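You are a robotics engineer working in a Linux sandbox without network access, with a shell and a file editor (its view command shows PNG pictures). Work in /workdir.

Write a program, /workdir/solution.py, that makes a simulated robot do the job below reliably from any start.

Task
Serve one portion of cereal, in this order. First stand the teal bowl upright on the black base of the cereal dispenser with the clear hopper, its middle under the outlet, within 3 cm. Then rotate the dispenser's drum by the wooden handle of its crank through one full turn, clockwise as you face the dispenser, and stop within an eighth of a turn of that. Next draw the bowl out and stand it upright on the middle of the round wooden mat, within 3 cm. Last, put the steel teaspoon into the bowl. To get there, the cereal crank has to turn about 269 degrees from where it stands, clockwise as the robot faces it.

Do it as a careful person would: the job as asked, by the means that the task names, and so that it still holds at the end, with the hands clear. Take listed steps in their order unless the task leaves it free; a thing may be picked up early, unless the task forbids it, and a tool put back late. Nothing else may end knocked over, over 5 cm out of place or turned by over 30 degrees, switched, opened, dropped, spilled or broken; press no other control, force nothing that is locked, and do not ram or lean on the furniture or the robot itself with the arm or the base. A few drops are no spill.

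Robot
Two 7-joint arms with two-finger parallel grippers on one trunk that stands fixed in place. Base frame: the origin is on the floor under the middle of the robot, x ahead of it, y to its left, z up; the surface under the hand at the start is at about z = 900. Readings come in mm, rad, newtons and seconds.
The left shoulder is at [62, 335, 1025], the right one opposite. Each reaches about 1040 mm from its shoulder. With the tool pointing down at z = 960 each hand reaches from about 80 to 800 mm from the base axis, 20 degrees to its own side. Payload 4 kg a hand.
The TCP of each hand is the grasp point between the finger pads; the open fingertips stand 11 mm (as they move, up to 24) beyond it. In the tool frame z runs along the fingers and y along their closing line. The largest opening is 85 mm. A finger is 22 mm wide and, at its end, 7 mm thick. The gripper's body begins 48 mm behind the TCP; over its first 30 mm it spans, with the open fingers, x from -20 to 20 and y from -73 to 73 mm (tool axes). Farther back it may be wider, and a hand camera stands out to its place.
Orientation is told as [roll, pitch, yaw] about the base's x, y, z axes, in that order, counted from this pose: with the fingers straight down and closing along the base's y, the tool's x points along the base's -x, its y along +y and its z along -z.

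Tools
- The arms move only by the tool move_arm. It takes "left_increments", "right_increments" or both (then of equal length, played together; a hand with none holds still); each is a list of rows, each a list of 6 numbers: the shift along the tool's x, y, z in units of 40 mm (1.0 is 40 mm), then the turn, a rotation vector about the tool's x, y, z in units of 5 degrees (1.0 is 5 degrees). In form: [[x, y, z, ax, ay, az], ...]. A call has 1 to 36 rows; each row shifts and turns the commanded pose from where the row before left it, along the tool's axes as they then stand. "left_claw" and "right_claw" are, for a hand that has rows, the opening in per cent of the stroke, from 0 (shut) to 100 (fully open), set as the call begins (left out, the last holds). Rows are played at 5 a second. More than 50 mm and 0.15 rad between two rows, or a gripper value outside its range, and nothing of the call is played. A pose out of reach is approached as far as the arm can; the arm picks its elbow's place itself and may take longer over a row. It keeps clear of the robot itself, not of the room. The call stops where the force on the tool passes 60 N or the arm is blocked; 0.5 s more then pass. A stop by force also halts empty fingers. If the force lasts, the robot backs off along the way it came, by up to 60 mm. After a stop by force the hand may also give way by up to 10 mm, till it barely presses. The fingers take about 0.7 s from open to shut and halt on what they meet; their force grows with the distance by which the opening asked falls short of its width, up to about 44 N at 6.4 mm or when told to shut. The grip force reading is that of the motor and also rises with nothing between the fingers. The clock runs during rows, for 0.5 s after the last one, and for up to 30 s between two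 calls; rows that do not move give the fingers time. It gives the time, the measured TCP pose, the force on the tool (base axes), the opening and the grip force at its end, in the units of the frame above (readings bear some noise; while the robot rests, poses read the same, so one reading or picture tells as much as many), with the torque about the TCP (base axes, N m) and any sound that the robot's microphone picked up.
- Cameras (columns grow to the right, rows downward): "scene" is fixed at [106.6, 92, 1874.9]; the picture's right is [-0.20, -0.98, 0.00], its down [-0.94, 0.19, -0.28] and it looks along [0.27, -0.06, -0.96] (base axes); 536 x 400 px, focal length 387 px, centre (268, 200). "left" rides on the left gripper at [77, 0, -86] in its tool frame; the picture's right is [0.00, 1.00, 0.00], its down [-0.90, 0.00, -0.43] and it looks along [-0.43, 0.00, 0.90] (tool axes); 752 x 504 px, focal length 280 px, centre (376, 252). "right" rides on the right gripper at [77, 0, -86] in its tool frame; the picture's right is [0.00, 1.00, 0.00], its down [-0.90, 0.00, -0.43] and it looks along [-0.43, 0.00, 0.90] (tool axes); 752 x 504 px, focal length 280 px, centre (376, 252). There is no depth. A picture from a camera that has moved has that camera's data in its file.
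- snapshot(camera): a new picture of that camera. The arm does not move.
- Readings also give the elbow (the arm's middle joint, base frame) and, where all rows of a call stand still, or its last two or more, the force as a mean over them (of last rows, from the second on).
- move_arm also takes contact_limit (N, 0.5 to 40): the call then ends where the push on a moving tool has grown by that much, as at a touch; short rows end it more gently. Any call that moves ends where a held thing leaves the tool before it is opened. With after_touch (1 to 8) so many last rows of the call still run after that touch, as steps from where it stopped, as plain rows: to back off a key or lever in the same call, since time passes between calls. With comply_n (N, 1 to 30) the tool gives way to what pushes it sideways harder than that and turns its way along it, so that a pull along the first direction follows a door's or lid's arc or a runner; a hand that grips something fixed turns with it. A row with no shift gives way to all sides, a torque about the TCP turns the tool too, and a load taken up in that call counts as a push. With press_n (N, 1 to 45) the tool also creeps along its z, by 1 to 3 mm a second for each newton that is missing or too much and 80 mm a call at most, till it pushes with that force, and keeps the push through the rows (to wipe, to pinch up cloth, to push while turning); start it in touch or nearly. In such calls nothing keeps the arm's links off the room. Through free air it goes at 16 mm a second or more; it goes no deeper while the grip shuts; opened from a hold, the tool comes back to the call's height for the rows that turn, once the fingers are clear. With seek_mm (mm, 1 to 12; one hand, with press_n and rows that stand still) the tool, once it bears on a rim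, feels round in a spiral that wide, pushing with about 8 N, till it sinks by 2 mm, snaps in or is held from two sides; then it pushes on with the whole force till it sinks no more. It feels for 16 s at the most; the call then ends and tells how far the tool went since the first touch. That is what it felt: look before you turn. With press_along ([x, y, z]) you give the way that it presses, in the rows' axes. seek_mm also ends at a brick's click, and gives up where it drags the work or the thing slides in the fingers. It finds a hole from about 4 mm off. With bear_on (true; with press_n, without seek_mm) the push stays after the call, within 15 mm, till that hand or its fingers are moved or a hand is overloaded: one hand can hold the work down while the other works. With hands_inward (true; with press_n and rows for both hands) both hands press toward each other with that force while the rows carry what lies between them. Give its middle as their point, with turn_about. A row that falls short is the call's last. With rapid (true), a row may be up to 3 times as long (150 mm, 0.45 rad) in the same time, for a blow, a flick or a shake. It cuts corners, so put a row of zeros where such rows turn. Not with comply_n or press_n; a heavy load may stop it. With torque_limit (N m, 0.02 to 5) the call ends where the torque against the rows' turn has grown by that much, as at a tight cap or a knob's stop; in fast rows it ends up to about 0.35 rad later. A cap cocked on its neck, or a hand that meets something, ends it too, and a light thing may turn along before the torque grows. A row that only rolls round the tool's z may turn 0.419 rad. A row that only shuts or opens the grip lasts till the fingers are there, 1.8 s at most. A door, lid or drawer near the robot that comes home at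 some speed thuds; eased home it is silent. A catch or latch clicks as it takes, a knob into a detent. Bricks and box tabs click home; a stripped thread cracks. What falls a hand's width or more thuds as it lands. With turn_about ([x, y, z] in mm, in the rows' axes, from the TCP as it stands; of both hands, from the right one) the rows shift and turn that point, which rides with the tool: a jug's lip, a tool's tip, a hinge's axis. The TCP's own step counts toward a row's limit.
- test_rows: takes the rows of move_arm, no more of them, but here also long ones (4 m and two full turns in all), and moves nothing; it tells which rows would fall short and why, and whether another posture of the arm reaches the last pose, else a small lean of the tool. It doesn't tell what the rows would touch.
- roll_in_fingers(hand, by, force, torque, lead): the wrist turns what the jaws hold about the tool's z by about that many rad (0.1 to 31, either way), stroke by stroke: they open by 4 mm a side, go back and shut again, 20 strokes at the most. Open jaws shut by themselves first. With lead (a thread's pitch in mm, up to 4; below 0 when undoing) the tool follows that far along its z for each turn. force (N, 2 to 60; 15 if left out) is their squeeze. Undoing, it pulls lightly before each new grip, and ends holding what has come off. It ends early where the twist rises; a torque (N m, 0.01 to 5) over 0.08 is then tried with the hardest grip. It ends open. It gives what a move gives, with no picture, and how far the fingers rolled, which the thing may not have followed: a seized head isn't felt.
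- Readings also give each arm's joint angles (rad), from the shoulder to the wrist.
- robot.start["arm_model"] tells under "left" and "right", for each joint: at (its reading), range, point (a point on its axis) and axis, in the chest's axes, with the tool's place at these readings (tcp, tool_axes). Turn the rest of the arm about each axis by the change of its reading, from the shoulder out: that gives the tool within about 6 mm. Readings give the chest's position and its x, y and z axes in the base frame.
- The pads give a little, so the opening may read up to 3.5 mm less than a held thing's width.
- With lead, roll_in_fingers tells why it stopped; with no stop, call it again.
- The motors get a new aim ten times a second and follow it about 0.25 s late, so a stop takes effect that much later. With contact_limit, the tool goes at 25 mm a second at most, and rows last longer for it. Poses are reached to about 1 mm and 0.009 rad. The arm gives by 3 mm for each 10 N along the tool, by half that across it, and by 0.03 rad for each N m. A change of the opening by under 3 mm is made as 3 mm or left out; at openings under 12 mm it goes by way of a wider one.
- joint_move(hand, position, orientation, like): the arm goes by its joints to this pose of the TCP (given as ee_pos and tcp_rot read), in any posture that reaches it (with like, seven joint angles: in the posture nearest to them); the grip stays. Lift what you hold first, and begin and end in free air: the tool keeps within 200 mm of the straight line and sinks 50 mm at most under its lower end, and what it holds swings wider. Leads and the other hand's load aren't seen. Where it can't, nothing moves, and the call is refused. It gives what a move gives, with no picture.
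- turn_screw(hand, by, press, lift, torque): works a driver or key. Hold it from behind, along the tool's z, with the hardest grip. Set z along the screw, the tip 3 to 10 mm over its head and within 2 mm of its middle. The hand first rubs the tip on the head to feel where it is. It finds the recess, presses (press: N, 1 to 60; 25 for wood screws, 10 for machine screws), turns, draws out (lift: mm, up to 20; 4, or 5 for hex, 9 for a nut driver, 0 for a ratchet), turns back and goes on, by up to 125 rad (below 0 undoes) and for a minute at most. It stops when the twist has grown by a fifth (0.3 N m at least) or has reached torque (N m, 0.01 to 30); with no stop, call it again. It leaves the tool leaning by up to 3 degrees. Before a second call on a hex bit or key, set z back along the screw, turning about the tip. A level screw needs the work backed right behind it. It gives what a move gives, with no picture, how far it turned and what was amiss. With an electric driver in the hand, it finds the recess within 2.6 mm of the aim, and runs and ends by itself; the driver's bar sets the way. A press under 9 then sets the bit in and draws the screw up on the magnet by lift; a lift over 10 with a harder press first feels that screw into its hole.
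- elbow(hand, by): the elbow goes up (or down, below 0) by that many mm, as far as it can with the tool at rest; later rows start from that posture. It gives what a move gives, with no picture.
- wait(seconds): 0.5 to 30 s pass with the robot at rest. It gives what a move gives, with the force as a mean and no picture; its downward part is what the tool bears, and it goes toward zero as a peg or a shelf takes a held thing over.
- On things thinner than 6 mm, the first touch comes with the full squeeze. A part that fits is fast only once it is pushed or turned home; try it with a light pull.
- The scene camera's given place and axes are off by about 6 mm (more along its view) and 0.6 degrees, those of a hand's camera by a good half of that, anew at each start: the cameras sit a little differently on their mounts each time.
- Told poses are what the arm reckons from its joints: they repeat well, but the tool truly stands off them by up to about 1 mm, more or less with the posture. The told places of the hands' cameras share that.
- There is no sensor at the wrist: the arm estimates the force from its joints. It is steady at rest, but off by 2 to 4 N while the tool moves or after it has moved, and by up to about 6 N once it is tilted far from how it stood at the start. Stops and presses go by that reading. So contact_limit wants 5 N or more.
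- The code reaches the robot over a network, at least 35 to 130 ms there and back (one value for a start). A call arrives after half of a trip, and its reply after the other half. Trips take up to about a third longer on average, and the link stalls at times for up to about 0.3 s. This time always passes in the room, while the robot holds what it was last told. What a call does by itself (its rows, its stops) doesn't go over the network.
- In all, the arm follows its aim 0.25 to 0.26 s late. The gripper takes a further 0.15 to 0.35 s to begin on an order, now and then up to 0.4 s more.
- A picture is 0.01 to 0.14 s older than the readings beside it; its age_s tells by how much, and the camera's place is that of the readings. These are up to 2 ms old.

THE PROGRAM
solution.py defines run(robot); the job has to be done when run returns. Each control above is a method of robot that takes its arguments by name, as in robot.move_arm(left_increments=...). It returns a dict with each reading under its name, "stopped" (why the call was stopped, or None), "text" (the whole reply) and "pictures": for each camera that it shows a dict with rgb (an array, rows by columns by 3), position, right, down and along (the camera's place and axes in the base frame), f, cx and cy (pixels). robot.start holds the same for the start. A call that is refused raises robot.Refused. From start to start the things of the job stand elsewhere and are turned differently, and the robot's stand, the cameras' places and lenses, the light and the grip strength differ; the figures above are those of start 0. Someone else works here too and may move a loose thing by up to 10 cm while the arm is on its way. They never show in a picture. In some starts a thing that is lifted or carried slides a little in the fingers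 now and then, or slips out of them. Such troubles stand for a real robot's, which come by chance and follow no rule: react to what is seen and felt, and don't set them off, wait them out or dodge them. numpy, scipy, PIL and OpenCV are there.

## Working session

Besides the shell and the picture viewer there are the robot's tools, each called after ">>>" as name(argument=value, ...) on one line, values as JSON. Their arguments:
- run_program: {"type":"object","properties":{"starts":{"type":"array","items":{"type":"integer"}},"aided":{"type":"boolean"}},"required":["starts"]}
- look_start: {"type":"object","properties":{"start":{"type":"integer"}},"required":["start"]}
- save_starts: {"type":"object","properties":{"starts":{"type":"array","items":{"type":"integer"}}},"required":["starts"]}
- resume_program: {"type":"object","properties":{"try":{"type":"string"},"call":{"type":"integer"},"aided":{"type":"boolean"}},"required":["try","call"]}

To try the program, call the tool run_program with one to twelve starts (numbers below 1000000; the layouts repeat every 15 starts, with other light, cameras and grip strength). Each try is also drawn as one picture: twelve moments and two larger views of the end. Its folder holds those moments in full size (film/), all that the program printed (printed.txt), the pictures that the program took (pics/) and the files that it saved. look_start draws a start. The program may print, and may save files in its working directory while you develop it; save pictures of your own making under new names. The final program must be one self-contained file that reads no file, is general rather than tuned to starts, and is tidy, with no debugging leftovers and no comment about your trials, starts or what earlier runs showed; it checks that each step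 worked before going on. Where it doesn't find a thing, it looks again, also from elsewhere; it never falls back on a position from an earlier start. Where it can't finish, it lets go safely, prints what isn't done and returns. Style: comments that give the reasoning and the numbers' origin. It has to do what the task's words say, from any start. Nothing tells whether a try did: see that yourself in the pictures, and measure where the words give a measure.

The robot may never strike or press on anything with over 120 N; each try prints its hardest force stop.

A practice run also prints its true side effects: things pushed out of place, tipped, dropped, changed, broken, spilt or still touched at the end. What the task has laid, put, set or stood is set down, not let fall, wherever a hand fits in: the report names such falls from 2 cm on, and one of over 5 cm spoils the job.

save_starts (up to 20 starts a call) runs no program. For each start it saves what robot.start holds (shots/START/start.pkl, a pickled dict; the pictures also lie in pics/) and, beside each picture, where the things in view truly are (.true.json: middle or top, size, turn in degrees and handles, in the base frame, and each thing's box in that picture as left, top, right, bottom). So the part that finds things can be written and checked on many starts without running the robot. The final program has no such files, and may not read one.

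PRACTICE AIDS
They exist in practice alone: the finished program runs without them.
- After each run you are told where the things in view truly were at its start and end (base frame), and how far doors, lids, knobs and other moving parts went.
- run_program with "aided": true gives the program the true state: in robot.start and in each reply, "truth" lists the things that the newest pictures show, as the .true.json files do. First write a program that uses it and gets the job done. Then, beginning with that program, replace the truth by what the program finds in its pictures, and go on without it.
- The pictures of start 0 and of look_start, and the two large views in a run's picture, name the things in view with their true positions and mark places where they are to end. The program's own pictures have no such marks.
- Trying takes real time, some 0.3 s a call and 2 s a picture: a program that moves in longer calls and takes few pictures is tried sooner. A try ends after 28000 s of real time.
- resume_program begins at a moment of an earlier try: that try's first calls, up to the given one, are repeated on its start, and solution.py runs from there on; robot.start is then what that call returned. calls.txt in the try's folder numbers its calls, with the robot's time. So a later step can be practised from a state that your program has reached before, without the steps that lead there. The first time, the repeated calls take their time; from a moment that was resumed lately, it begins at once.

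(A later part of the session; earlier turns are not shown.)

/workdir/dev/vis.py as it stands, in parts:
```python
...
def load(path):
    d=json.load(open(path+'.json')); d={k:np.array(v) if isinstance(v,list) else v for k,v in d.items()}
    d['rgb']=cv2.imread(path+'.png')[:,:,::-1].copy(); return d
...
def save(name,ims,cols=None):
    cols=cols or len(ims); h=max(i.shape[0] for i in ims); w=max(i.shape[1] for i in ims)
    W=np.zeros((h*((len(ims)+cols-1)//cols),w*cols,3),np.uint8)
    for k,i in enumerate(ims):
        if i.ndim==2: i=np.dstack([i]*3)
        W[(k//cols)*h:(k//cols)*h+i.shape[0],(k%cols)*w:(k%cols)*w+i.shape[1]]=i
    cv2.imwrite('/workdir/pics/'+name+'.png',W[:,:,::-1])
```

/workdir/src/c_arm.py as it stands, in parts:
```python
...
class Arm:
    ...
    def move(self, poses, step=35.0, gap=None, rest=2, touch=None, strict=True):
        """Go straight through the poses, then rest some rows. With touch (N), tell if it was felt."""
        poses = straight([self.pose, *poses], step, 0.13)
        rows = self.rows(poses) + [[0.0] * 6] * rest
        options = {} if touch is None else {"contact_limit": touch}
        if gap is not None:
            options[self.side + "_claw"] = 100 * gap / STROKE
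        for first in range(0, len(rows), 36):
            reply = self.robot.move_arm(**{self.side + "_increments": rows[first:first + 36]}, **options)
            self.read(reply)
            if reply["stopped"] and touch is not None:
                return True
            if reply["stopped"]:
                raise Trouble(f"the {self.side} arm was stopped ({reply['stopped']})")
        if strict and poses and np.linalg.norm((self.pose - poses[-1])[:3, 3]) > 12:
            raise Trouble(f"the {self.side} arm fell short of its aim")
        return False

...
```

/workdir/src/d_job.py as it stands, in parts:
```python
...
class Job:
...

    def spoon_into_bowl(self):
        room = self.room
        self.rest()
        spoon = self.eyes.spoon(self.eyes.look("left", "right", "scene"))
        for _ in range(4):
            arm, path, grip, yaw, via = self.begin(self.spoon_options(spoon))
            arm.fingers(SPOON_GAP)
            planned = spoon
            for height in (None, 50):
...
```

```bash
cd /workdir; f(){ sed -n '/STEP put the spoon/,$p' runs/006_start$1/log.txt | grep -v "joint_move\|test " | sed 's/move_arm //; s/real [0-9]* //; s/ q \[[^]]*\]//; s/(. bowl[^)]*)//; s/(.spoon.,/sp/; s/spoon_into_bowl//; s/: the force on.*//' | grep -v "snap \(scene\)\|withdraw\|gap 2[67]\." | cut -c1-110 | awk '/snap/{k=$4$5$6$7$8; if(k==p)next; p=k}1'; }; f 20 | head -24; echo; f 24; echo; f 17 | head -9
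```

```text
STEP put the spoon into the bowl
160 snap left  sp [240.0, -193.0, 903.0], 0)
touch True -0.39999999999997726
175  fingers left t 351.0 [236.7, -198.6, 924.7] F [-0.9, -0.6, -0.1] gap 9.6  
177 run  left t 353.4 [236.6, -198.0, 969.1] F [-0.1, -0.3, -2.5] gap 9.6  
178 snap left  sp [240.0, -193.0, 947.0], 0)
180 run  left t 356.5 [266.3, 78.6, 969.1] F [-0.3, -0.7, -1.0] gap 0.0  stopped in row 13 (left hand): the he
181  fingers left t 358.9 [266.1, 78.9, 969.2] F [-0.6, -0.9, -1.7] gap 20.0  
TROUBLE the left arm was stopped (stopped in row 13 (left hand): the held thing left the tool; the commanded p
STEP put the spoon into the bowl
187 snap left  sp [271.0, 45.0, 903.0], 0)
192  fingers left t 385.9 [268.4, 38.7, 1034.0] F [1.0, 0.0, 0.6] gap 28.0  
194 run  left t 387.6 [268.9, 40.7, 973.8] F [-0.7, 0.2, -0.5] gap 28.0  
196 run  left t 389.2 [268.8, 39.1, 933.0] F [-0.9, 0.1, -0.3] gap 28.0  
197 run  left t 391.9 [269.2, 38.6, 923.5] F [-0.4, 0.7, 1.4] gap 28.0  stopped in row 10 (left hand)
touch True -0.5
198 run  left t 392.8 [269.0, 39.0, 924.8] F [-0.1, 0.6, 0.4] gap 28.0  
199  fingers left t 395.2 [269.2, 38.6, 926.6] F [-1.1, 0.8, 3.7] gap 0.0  
200 snap left  sp [272.0, 45.0, 903.0], 0)
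201  fingers left t 397.4 [270.0, 37.9, 926.6] F [-0.6, -0.4, 3.2] gap 20.0  
TROUBLE the fingers did not shut on the spoon's handle
STEP put the spoon into the bowl
204 snap left  sp [266.0, 47.0, 903.0], 0)
209  fingers left t 418.2 [263.6, 41.7, 1033.9] F [-0.6, 0.1, -0.8] gap 28.0  

STEP put the spoon into the bowl
155 snap left  sp [416.0, -317.0, 903.0], 0)
touch True -0.39999999999997726
172  fingers right t 343.1 [410.6, -317.4, 926.5] F [-0.6, 2.0, 3.8] gap 0.0  
173 snap right  sp [417.0, -317.0, 903.0], 0)
174  fingers right t 345.8 [410.6, -317.4, 926.8] F [0.3, 2.0, 0.1] gap 20.1  
TROUBLE the fingers did not shut on the spoon's handle
STEP put the spoon into the bowl
181 snap left  sp [418.0, -326.0, 903.0], 0)
touch True -0.39999999999997726
198  fingers right t 391.1 [411.9, -326.7, 924.5] F [0.3, 1.0, -0.4] gap 9.5  
200 run  right t 393.6 [412.0, -327.4, 969.1] F [-0.6, 2.0, -1.4] gap 9.5  
201 snap right  sp [418.0, -327.0, 947.0], 0)
203 run  right t 400.8 [351.5, 243.5, 1032.9] F [-0.6, 1.1, -1.3] gap 9.5  
204 snap right  sp [348.0, 248.0, 1011.0], 30)
206 run  right t 403.6 [351.0, 242.6, 995.1] F [0.4, 1.9, -1.7] gap 0.0  stopped in row 12 (right hand): the h
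207  fingers right t 405.8 [350.9, 242.7, 995.0] F [0.4, 1.9, -1.6] gap 20.1  
209 snap right  sp [330.0, 230.0, 951.0], 145)

STEP put the spoon into the bowl
142 snap left  sp [361.0, -224.0, 903.0], 0)
touch True -0.20000000000004547
157  fingers left t 306.6 [355.3, -223.1, 926.8] F [0.7, -0.1, 4.6] gap 0.0  
158 snap left  sp [361.0, -225.0, 903.0], 0)
159  fingers left t 308.9 [354.7, -222.2, 925.2] F [0.9, 1.2, 1.3] gap 20.0  
TROUBLE the fingers did not shut on the spoon's handle
STEP put the spoon into the bowl
165 snap left  sp [362.0, -221.0, 903.0], 0)
```

```bash
cd /workdir; cat > dev/data.py <<'E'
"""Load a run's pictures with their truth and robot state."""
import json,glob,os,numpy as np,cv2
def pic(path):
    d=json.load(open(path[:-4]+'.json')); d['rgb']=cv2.imread(path)[:,:,::-1].copy(); return d
def run_views(run):
    files=sorted(glob.glob(f'/workdir/runs/{run}/pics/*.png'),key=lambda p:(int(os.path.basename(p).split('_')[0]),p))
    rows=[json.loads(l) for l in open(f'/workdir/runs/{run}/views.jsonl')]
    files=[f for f in files if not os.path.basename(f).startswith('000')]
    for f,r in zip(files,rows):
        assert r['camera'] in f,(f,r['camera']); r['file']=f
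    return rows[:len(files)]
E
python3 - <<'E'
import sys; sys.path.insert(0,'/workdir/dev')
from data import *; from vis import save
V={r['n']:r for r in run_views('006_start16')}
ims=[cv2.resize(pic(V[n]['file'])['rgb'][150:450,276:476],None,fx=1.6,fy=1.6,interpolation=cv2.INTER_CUBIC) for n in (166,171,191,213,285)]
save('m',ims)
E
```

```text
(no output)
```

View /workdir/pics/m.png

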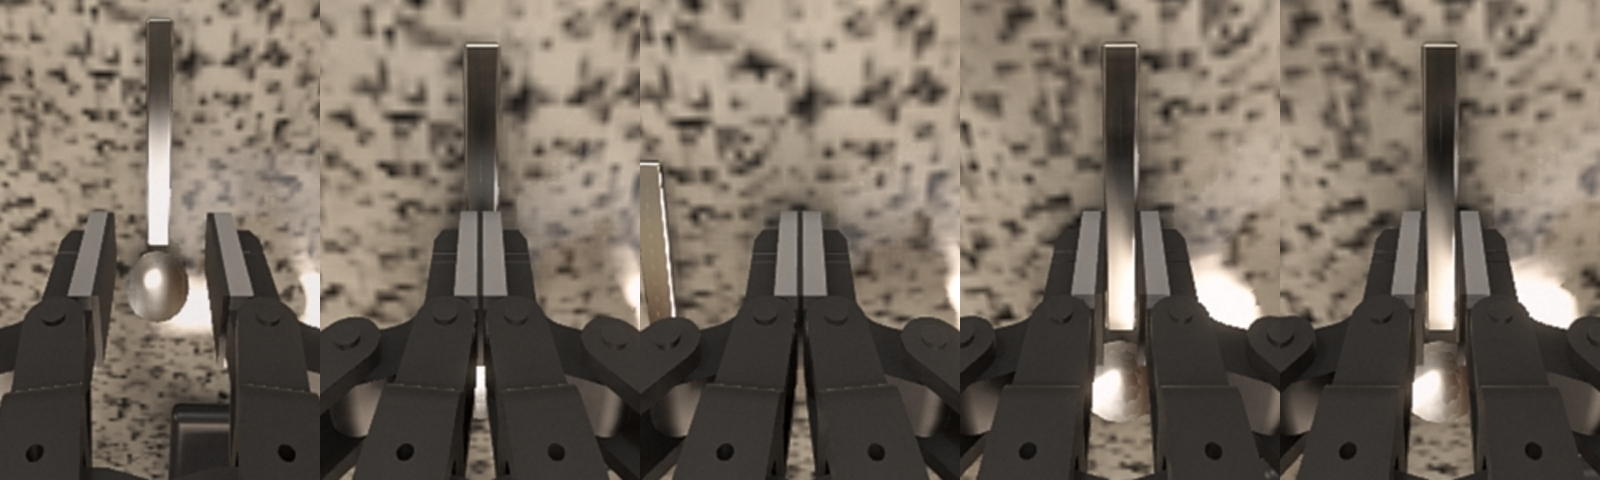

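```bash
cd /workdir; ls; ls src dev runs; cat mk.sh; cat src/a_head.py src/b_stub.py src/z_debug.py
```

```text
dev
mk.sh
mont.py
pics
runs
sh.py
shots
solution.py
src
start0
summ.py
dev:
data.py
dbg1.py
dbg2.py
dbg3.py
fake.py
kin.py
lib0.py
lib1.py
vis.py

runs:
002_start3
003_start14
004_start13
005_start0
005_start4
006_start16
006_start17
006_start18
006_start20
006_start21
006_start22
006_start23
006_start24
006_start25
006_start26
006_start27
006_start29

src:
a_head.py
b_stub.py
c_arm.py
d_job.py
z_debug.py
#!/bin/bash
# usage: mk.sh stub|eyes
cd /workdir
case $1 in
 stub) cat src/a_head.py src/b_stub.py src/c_arm.py src/d_job.py src/z_debug.py > solution.py;;
 eyes) cat src/a_head.py src/b_eyes.py src/c_arm.py src/d_job.py src/z_debug.py > solution.py;;
 final) cat src/a_head.py src/b_eyes.py src/c_arm.py src/d_job.py > solution.py;;
esac
"""Serve one portion of cereal: bowl under the outlet, crank round, bowl onto the mat, spoon in.

The cameras are first calibrated on the speckled counter. Every thing is found by fitting its
known shape to several pictures, is looked at again just before it is touched, and is measured
once more after each step. Lengths are mm, angles rad, poses 4 x 4 matrices in the base frame.
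The sizes of the things and of the hand were read off rectified close-up pictures.
"""
import itertools
import math
from math import cos, pi, radians, sin

import cv2
import numpy as np
from scipy.optimize import least_squares
from scipy.spatial.transform import Rotation

X, Y, UP = np.eye(3)

# Bowl: outer (radius, height) from foot to rim. Its wall leans out by 25 degrees at the rim.
BOWL = ((30.0, 0.0), (50.0, 21.0), (62.0, 38.0), (72.0, 59.0))
FOOT_R, (RIM_R, RIM_Z), WALL_LEAN = BOWL[0][0], BOWL[-1], radians(25)
MAT_R, MAT_Z = 75.0, 10.0
# Dispenser. Its frame lies on the counter under the outlet, x pointing to its back.
BASE_FRONT, BASE_BACK, BASE_HALF, BASE_Z = -90.0, 125.0, 90.0, 12.0
AXLE_Z, CRANK_R = 163.0, 26.0
HANDLE_END, HANDLE_ROOT = -112.0, -62.0
# The task gives 269 degrees as the way from where the crank stands to the drum's full turn.
CRANK_TURN = radians(269)
# Spoon. Its frame lies on the counter under the tip of its head, x pointing along the handle.
SPOON_LENGTH, HEAD_LENGTH, HEAD_WIDTH, STEM_WIDTH = 128.0, 40.0, 26.0, 8.0
TIPS = 24.0  # nearly shut fingertips stand this far beyond the TCP
STROKE = 85.0


class Trouble(Exception):
    """An attempt went wrong; the step that made it may look and try again."""


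# ------------------------------------------------------------------ geometry

def unit(v):
    return np.asarray(v, float) / np.linalg.norm(v)


def wrap(angle):
    return (angle + pi) % (2 * pi) - pi


def apart(a, b):
    """Distance of two places as seen from above."""
    return math.hypot(a[0] - b[0], a[1] - b[1])


def shift(x, y, z):
    pose = np.eye(4)
    pose[:3, 3] = x, y, z
    return pose


def turn(axis, angle):
    x, y, z = axis
    cross = np.array([[0, -z, y], [z, 0, -x], [-y, x, 0]])
    pose = np.eye(4)
    pose[:3, :3] += sin(angle) * cross + (1 - cos(angle)) * cross @ cross
    return pose


def standing(x, y, z, yaw=0.0):
    return shift(x, y, z) @ turn(UP, yaw)


def frame(origin, z, x):
    """The pose with this origin and z axis whose x axis lies nearest to x."""
    z = unit(z)
    x = unit(x - z * np.dot(x, z))
    pose = shift(*origin)
    pose[:3, :3] = np.column_stack([x, np.cross(z, x), z])
    return pose


def carry(pose, points):
    """Points given in a pose's frame, in the frame that the pose is given in."""
    return np.asarray(points, float) @ pose[:3, :3].T + pose[:3, 3]


def ring(radius, z, count):
    angles = np.linspace(0, 2 * pi, count, endpoint=False)
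    return np.column_stack([radius * np.cos(angles), radius * np.sin(angles), np.full(count, z)])


def rotation_vector(matrix):
    return Rotation.from_matrix(matrix[:3, :3]).as_rotvec()


def straight(poses, step, swing):
    """The poses after the first, filled in so that no stride is over step mm or swing rad."""
    dense = []
    for a, b in zip(poses, poses[1:]):
        way, spin = b[:3, 3] - a[:3, 3], rotation_vector(a[:3, :3].T @ b[:3, :3])
        angle = np.linalg.norm(spin)
        count = max(1, math.ceil(max(np.linalg.norm(way) / step, angle / swing)))
        dense += [shift(*way * k / count) @ a @ turn(spin / max(angle, 1e-9), angle * k / count)
                  for k in range(1, count + 1)]
    return dense


def blend(keys, step, swing):
    """Rows (x, y, z, yaw, tilt) filled in evenly between the key rows, the first included."""
    keys = np.array(keys, float)
    dense = [keys[0]]
    for a, b in zip(keys, keys[1:]):
        count = math.ceil(max(np.linalg.norm((b - a)[:3]) / step, abs(b - a)[3:].max() / swing))
        dense += [a + (b - a) * k / count for k in range(1, count + 1)]
    return dense


def handle_place(angle, x):
    """A point on the handle's axis in the dispenser's frame; the angle counts clockwise from up."""
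    return np.array([x, -CRANK_R * sin(angle), AXLE_Z + CRANK_R * cos(angle)])


HAND_CAMERA = np.array([77.0, 0.0, -86.0])
class Eyes:
    def __init__(s,robot,room,arms): s.robot,s.room,s.arms=robot,room,arms; s.T={}; s.note(robot.start)
    def note(s,r):
        for t in r['truth']: s.T[t['name']]=t
    def first_views(s): return [1,2]
    def look(s,*cams):
        for c in cams: s.note(s.robot.snapshot(camera=c))
        return list(cams)
    def calibrate(s,v): pass
    def dispenser(s,v,g=None):
        t=s.T['spot under the cereal dispenser']; c=s.T['cereal crank']
        return standing(*t['top'][:2],900,radians(t['yaw']+90)),radians(c['now'])
    def crock(s,v):
        t=s.T['water crock']; return standing(*t['centre'][:2],900,radians(t['yaw']+90))@shift(31,0,0)
    def press(s,v):
        t=s.T.get('sandwich press plate')
        return t and standing(*t['handles'][0][:2],900,radians(s.T['water crock']['yaw']+90))@shift(160,0,0)
    def bowl(s,v,g=None):
        t=s.T['cereal bowl']; return shift(*t['centre'][:2],t['foot_top_z'][0])
    def held_bowl(s,v,g): return g
    def mat(s,v,g=None): return np.array([*s.T['trivet']['centre'][:2],910.])
    def spoon(s,v,g=None):
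        t=s.T['teaspoon']; return standing(*t['centre'][:2],900,radians(t['yaw']+180))@shift(-64,0,0)




# ---- development wrapper
import json, time, sys
def log(*a):
    with open('log.txt','a') as f: print(*a,file=f)
class Spy:
    def __init__(s,r): s.r=r; s.start=r.start; s.Refused=r.Refused; s.n=0; s.t0=time.time(); s.last=r.start
    def __getattr__(s,name):
        def call(**k):
            s.n+=1
            who=' '.join(f.f_code.co_name for f in [sys._getframe(i) for i in (3,2)])
            try: r=getattr(s.r,name)(**k)
            except s.Refused as e:
                log(s.n,name,'REFUSED',e); raise
            if name=='snapshot':
                p=r['pictures'][k['camera']]
                with open('views.jsonl','a') as f:
                    f.write(json.dumps(dict(n=s.n,camera=k['camera'],who=who,step=getattr(log,'step',''),position=list(map(float,p['position'])),truth=r.get('truth'),
                        state={a:b for a,b in s.last.items() if a.startswith(('left_','right_')) or a=='t'}),default=lambda a:a.tolist())+'\n')
                T={t['name']:t for t in r.get('truth') or []}
                log(s.n,'snap',k['camera'],*[(n[-5:],T[n]['centre'],T[n].get('tilt',T[n].get('now'))) for n in ('cereal bowl','teaspoon') if n in T])
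            elif name=='test_rows': log(s.n,'test',r['text'][:300])
            else:
                s.last=r; h=k.get('hand') or ('left' if 'left_increments' in k else 'right')
                log(s.n,name,who,h,'t',r['t'],'real',round(time.time()-s.t0),r[h+'_ee_pos'],'F',r[h+'_ft_force'],'gap',r[h+'_finger_gap'],'q',np.round(r[h+'_joint angles'],1).tolist(),
                    ('dq %.2f'%abs(np.array(k['like'])-r[h+'_joint angles']).max()) if 'like' in k else '',(r['stopped'] or '')[:110],*[f'{a}={b}' for a,b in r.items() if 'sound' in a or 'heard' in a])
            return r
        return call
_run=run
def run(robot): _run(Spy(robot))
```

```bash
cd /workdir; cat src/c_arm.py
```

```text
# ------------------------------------------------------------------ room and arms

def hand_balls(gap):
    """Balls (x, y, z, radius) in the tool frame that cover the hand behind its finger pads."""
    balls = [(-43, 0, -105, 26), (82, 0, -103, 27)]  # the box at its back and the camera
    balls += [(0, 0, -z, 41) for z in range(118, 310, 32)]
    for side in (-1, 1):
        balls += [(0, side * (gap / 2 + 13), -22, 16), (0, side * (gap / 4 + 39), -46, 14),
                  (0, side * (gap / 9 + 54), -70, 11), (0, side * 22, -78, 22),
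                  (62, side * 24, -158, 27)]
    return np.array(balls, float)


class Room:
    """What is known of the things, and how far a set of balls keeps from them."""

    def __init__(self):
        self.top = 900.0  # height of the counter, as the task gives it, until it is measured
        self.dispenser = self.crock = self.press = None  # poses on the counter
        self.crank = None  # angle of the handle
        self.bowl = self.mat = None  # middle of the bowl's foot and of the mat's top

    def blocks(self, with_bowl):
        """Upright blocks: frame, x range, y range, z range and a radius that rounds them out."""
        blocks = [(shift(-33, 0, 0), 0, 0, 0, 0, 0, 1700, 35),  # the robot's own mast and head
                  (shift(-10, 0, 0), -30, 30, -90, 90, 1520, 1700, 30)]
        if self.dispenser is not None:
            _, y, z = handle_place(self.crank, 0)
            blocks += [(self.dispenser, *block) for block in (
                (BASE_FRONT, BASE_BACK, -BASE_HALF, BASE_HALF, 0, BASE_Z, 0),
                (-30, 117, -30, 30, 136, 195, 8),  # drum housing
                (0, 0, 0, 0, 115, 136, 26),  # outlet
                (HANDLE_ROOT, -38, -13, 13, AXLE_Z - 13, AXLE_Z + 13, 0),  # hub
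                (HANDLE_END, HANDLE_ROOT, y - 11, y + 11, z - 11, z + 11, 0),
                (100, 125, -19, 19, 0, 195, 0),  # post
                (0, 0, 0, 0, 195, 222, 48), (0, 0, 0, 0, 222, 360, 65))]  # hopper
        if self.crock is not None:
            blocks += [(self.crock, *block) for block in (
                (0, 0, 0, 0, 130, 362, 112), (-85, 85, -85, 85, 0, 130, 12),  # body and legs
                (-165, -100, 0, 0, 155, 255, 14))]  # spigot
        if self.press is not None:
            blocks += [(self.press, *block) for block in (
                (-120, 120, -135, 135, 0, 120, 15), (-157, -120, -95, 95, 75, 97, 15))]
        if with_bowl and self.bowl is not None:
            blocks.append((shift(*self.bowl), 0, 0, 0, 0, 0, RIM_Z, RIM_R))
        return blocks

    def clearance(self, centres, radii, with_bowl=True):
        """The least clearance of a set of balls, or of each of several sets."""
        least = centres[..., 2] - self.top
        for pose, x0, x1, y0, y1, z0, z1, rounding in self.blocks(with_bowl):
            local = (centres - pose[:3, 3]) @ pose[:3, :3]
            out = np.maximum(np.maximum([x0, y0, z0] - local, local - [x1, y1, z1]), 0)
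            flat = np.maximum(np.hypot(out[..., 0], out[..., 1]) - rounding, 0)
            least = np.minimum(least, np.hypot(flat, out[..., 2]))
        return (least - radii).min(-1)

    def along(self, poses, balls, with_bowl=True):
        """For each pose, the clearance of balls (x, y, z, radius) that ride on it."""
        poses = np.array(poses)
        centres = balls[:, :3] @ poses[:, :3, :3].transpose(0, 2, 1) + poses[:, None, :3, 3]
        return self.clearance(centres, balls[:, 3], with_bowl)

    def sweep(self, poses, balls, with_bowl=True):
        return self.along(poses, balls, with_bowl).min()


class Arm:
    """One arm: its kinematics, its readings and its moves, all by poses in the base frame."""

    DOWN = np.diag([-1.0, 1.0, -1.0])  # the tool's axes at roll = pitch = yaw = 0
    LINK_BALLS = 16  # so many of the arm's balls, the first ones, cover upper arm and forearm

    def __init__(self, robot, side):
        self.robot, self.side = robot, side
        self.sign = 1 if side == "left" else -1
        model, chest = robot.start["arm_model"][side], np.array(robot.start["chest position"])
        self.zero, self.limits = np.array(model["at"]), np.array(model["range"])
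        self.limits[3, 0] = 0.25  # the elbow is kept from stretching out
        self.points = np.array(model["point"]) + chest
        self.axes = np.array([unit(axis) for axis in model["axis"]])
        self.tool = frame(model["tcp"] + chest, model["tool_axes"][2], model["tool_axes"][0])
        self.read(robot.start)

    def read(self, reply):
        self.pose = shift(*reply[self.side + "_ee_pos"])
        angles = reply[self.side + "_tcp_rot"]
        self.pose[:3, :3] = Rotation.from_euler("xyz", angles).as_matrix() @ self.DOWN
        self.joints = np.array(reply[self.side + "_joint angles"])
        self.gap = reply[self.side + "_finger_gap"]

    def chain(self, joints):
        """The tool's pose, and a point on each joint's axis with that axis."""
        pose, points, axes = np.eye(4), [], []
        for point, axis, angle in zip(self.points, self.axes, joints - self.zero):
            points.append(carry(pose, point))
            axes.append(pose[:3, :3] @ axis)
            pose = pose @ shift(*point) @ turn(axis, angle) @ shift(*-point)
        return pose @ self.tool, np.array(points), np.array(axes)

    def balls(self, joints):
        """Centres and radii of balls that cover the whole arm, fingertips included."""
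        pose, points, _ = self.chain(joints)
        links = np.vstack([np.linspace(points[1], points[3], 9),
                           np.linspace(points[3], points[5], 7)])
        hand = np.vstack([hand_balls(self.gap), [0, 0, 0, 28]])
        return (np.vstack([links, carry(pose, hand[:, :3])]),
                np.concatenate([np.full(len(links), 50.0), hand[:, 3]]))

    def margin(self, joints):
        return min((joints - self.limits[:, 0]).min(), (self.limits[:, 1] - joints).min())

    def crossing(self, place):
        """A cost for reaching over to the other arm's side, where that arm is in the way."""
        return max(0, -self.sign * place[1]) / 150

    def solve(self, joints, target):
        """Joints near these that reach the target (damped least squares), or None.

        Like the robot's own controller, it keeps the elbow from swivelling about the line from
        shoulder to wrist.
        """
        for _ in range(12):
            pose, points, axes = self.chain(joints)
            # 300 mm, the length of the hand, weigh as much as one rad; the elbow a tenth of that.
            error = np.concatenate([(target - pose)[:3, 3] / 300,
                                    rotation_vector(target[:3, :3] @ pose[:3, :3].T), [0]])
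            if np.linalg.norm(error) < 0.004:
                return joints
            sideways = unit(np.cross(points[5] - points[1], points[3] - points[1]))
            swivel = np.cross(axes, points[3] - points) @ sideways * (np.arange(7) < 3) / 3000
            slopes = np.vstack([np.cross(axes, pose[:3, 3] - points).T / 300, axes.T, swivel])
            joints = joints + np.linalg.solve(slopes.T @ slopes + 1e-3 * np.eye(7), slopes.T @ error)
        return None

    def postures(self, target):
        """Postures for a pose with the elbow up or outward, the most comfortable first."""
        shoulder = self.points[1]
        upper, fore, hand = np.linalg.norm(
            np.diff([*self.points[[1, 3, 5]], self.tool[:3, 3]], axis=0), axis=1)
        wrist = carry(target, [0, 0, -hand])
        reach = np.linalg.norm(wrist - shoulder)
        if not upper - fore < reach < upper + fore - 10:
            return []
        line = frame(shoulder, wrist - shoulder, UP)
        along = (reach ** 2 + upper ** 2 - fore ** 2) / (2 * reach)
        height = math.sqrt(upper ** 2 - along ** 2)
        found = []
        for swivel in np.radians([4, -20, 25, -45, 50]):
            # Shoulder and wrist are taken as ball joints (z-y-z angles), good to about 0.05 rad.
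            elbow = carry(line, [height * cos(swivel), -self.sign * height * sin(swivel), along])
            first, second = unit(elbow - shoulder), unit(wrist - elbow)
            hinge = np.cross(first, second)
            upper_axes = frame(elbow, first, np.cross(hinge, first))[:3, :3]
            fore_axes = frame(elbow, second, np.cross(hinge, second))[:3, :3]
            ends = [Rotation.from_matrix(axes).as_euler("ZYZ")
                    for axes in (upper_axes, fore_axes.T @ target[:3, :3] * [-1, -1, 1])]
            for a, b in itertools.product(*((end, wrap(end * [1, -1, 1] + [pi, 0, pi])) for end in ends)):
                joints = np.array([-a[0], a[1], a[2], math.acos(first @ second), *b])
                joints[::2] *= self.sign
                if self.margin(joints) > 0.1:
                    effort = 0.2 * abs(joints - self.joints).max() + 0.5 * abs(swivel) + 0.1 * abs(a[2])
                    found.append((effort - min(self.margin(joints), 0.5), joints))
        return [joints for _, joints in sorted(found, key=lambda item: item[0])]

    def follow(self, joints, poses, margin):
        """The postures along a path, or None if a joint comes within the margin of its limit."""
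        track = []
        for pose in poses:
            joints = self.solve(joints, pose)
            if joints is None or self.margin(joints) < margin:
                return None
            track.append(joints)
        return track

    def swing(self, joints):
        """Go by the joints into this posture."""
        pose = self.chain(joints)[0]
        angles = Rotation.from_matrix(pose[:3, :3] @ self.DOWN).as_euler("xyz")
        try:
            reply = self.robot.joint_move(hand=self.side, position=pose[:3, 3].tolist(),
                                          orientation=angles.tolist(), like=joints.tolist())
        except self.robot.Refused as refusal:
            raise Trouble(f"the {self.side} arm cannot swing there ({refusal})") from None
        self.read(reply)
        if reply["stopped"]:
            raise Trouble(f"the {self.side} arm was stopped ({reply['stopped']})")

    def rows(self, poses):
        """The tool-frame increments that lead from where the tool is through the poses."""
        steps = [np.linalg.inv(a) @ b for a, b in zip([self.pose, *poses], poses)]
        return [(step[:3, 3] / 40).tolist() + (np.degrees(rotation_vector(step)) / 5).tolist()
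                for step in steps]

    def reaches(self, path):
        """Whether the robot itself finds the whole path in reach; it takes 36 rows to test."""
        picks = np.unique(np.linspace(0, len(path) - 1, 36).round().astype(int))
        rows = self.rows([path[index] for index in picks])
        return len(path) == 1 or "every row is in reach" in self.robot.test_rows(
            **{self.side + "_increments": rows})["text"]

    def move(self, poses, step=35.0, gap=None, rest=2, touch=None, strict=True):
        """Go straight through the poses, then rest some rows. With touch (N), tell if it was felt."""
        poses = straight([self.pose, *poses], step, 0.13)
        rows = self.rows(poses) + [[0.0] * 6] * rest
        options = {} if touch is None else {"contact_limit": touch}
        if gap is not None:
            options[self.side + "_claw"] = 100 * gap / STROKE
        for first in range(0, len(rows), 36):
            reply = self.robot.move_arm(**{self.side + "_increments": rows[first:first + 36]}, **options)
            self.read(reply)
            if reply["stopped"] and touch is not None:
                return True
            if reply["stopped"]:
                raise Trouble(f"the {self.side} arm was stopped ({reply['stopped']})")
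        if strict and poses and np.linalg.norm((self.pose - poses[-1])[:3, 3]) > 12:
            raise Trouble(f"the {self.side} arm fell short of its aim")
        return False

    def fingers(self, gap):
        """Set the opening. Six rows and the call's end cover the gripper's 0.75 s lag and 0.7 s run."""
        self.move([], gap=gap, rest=6)
```

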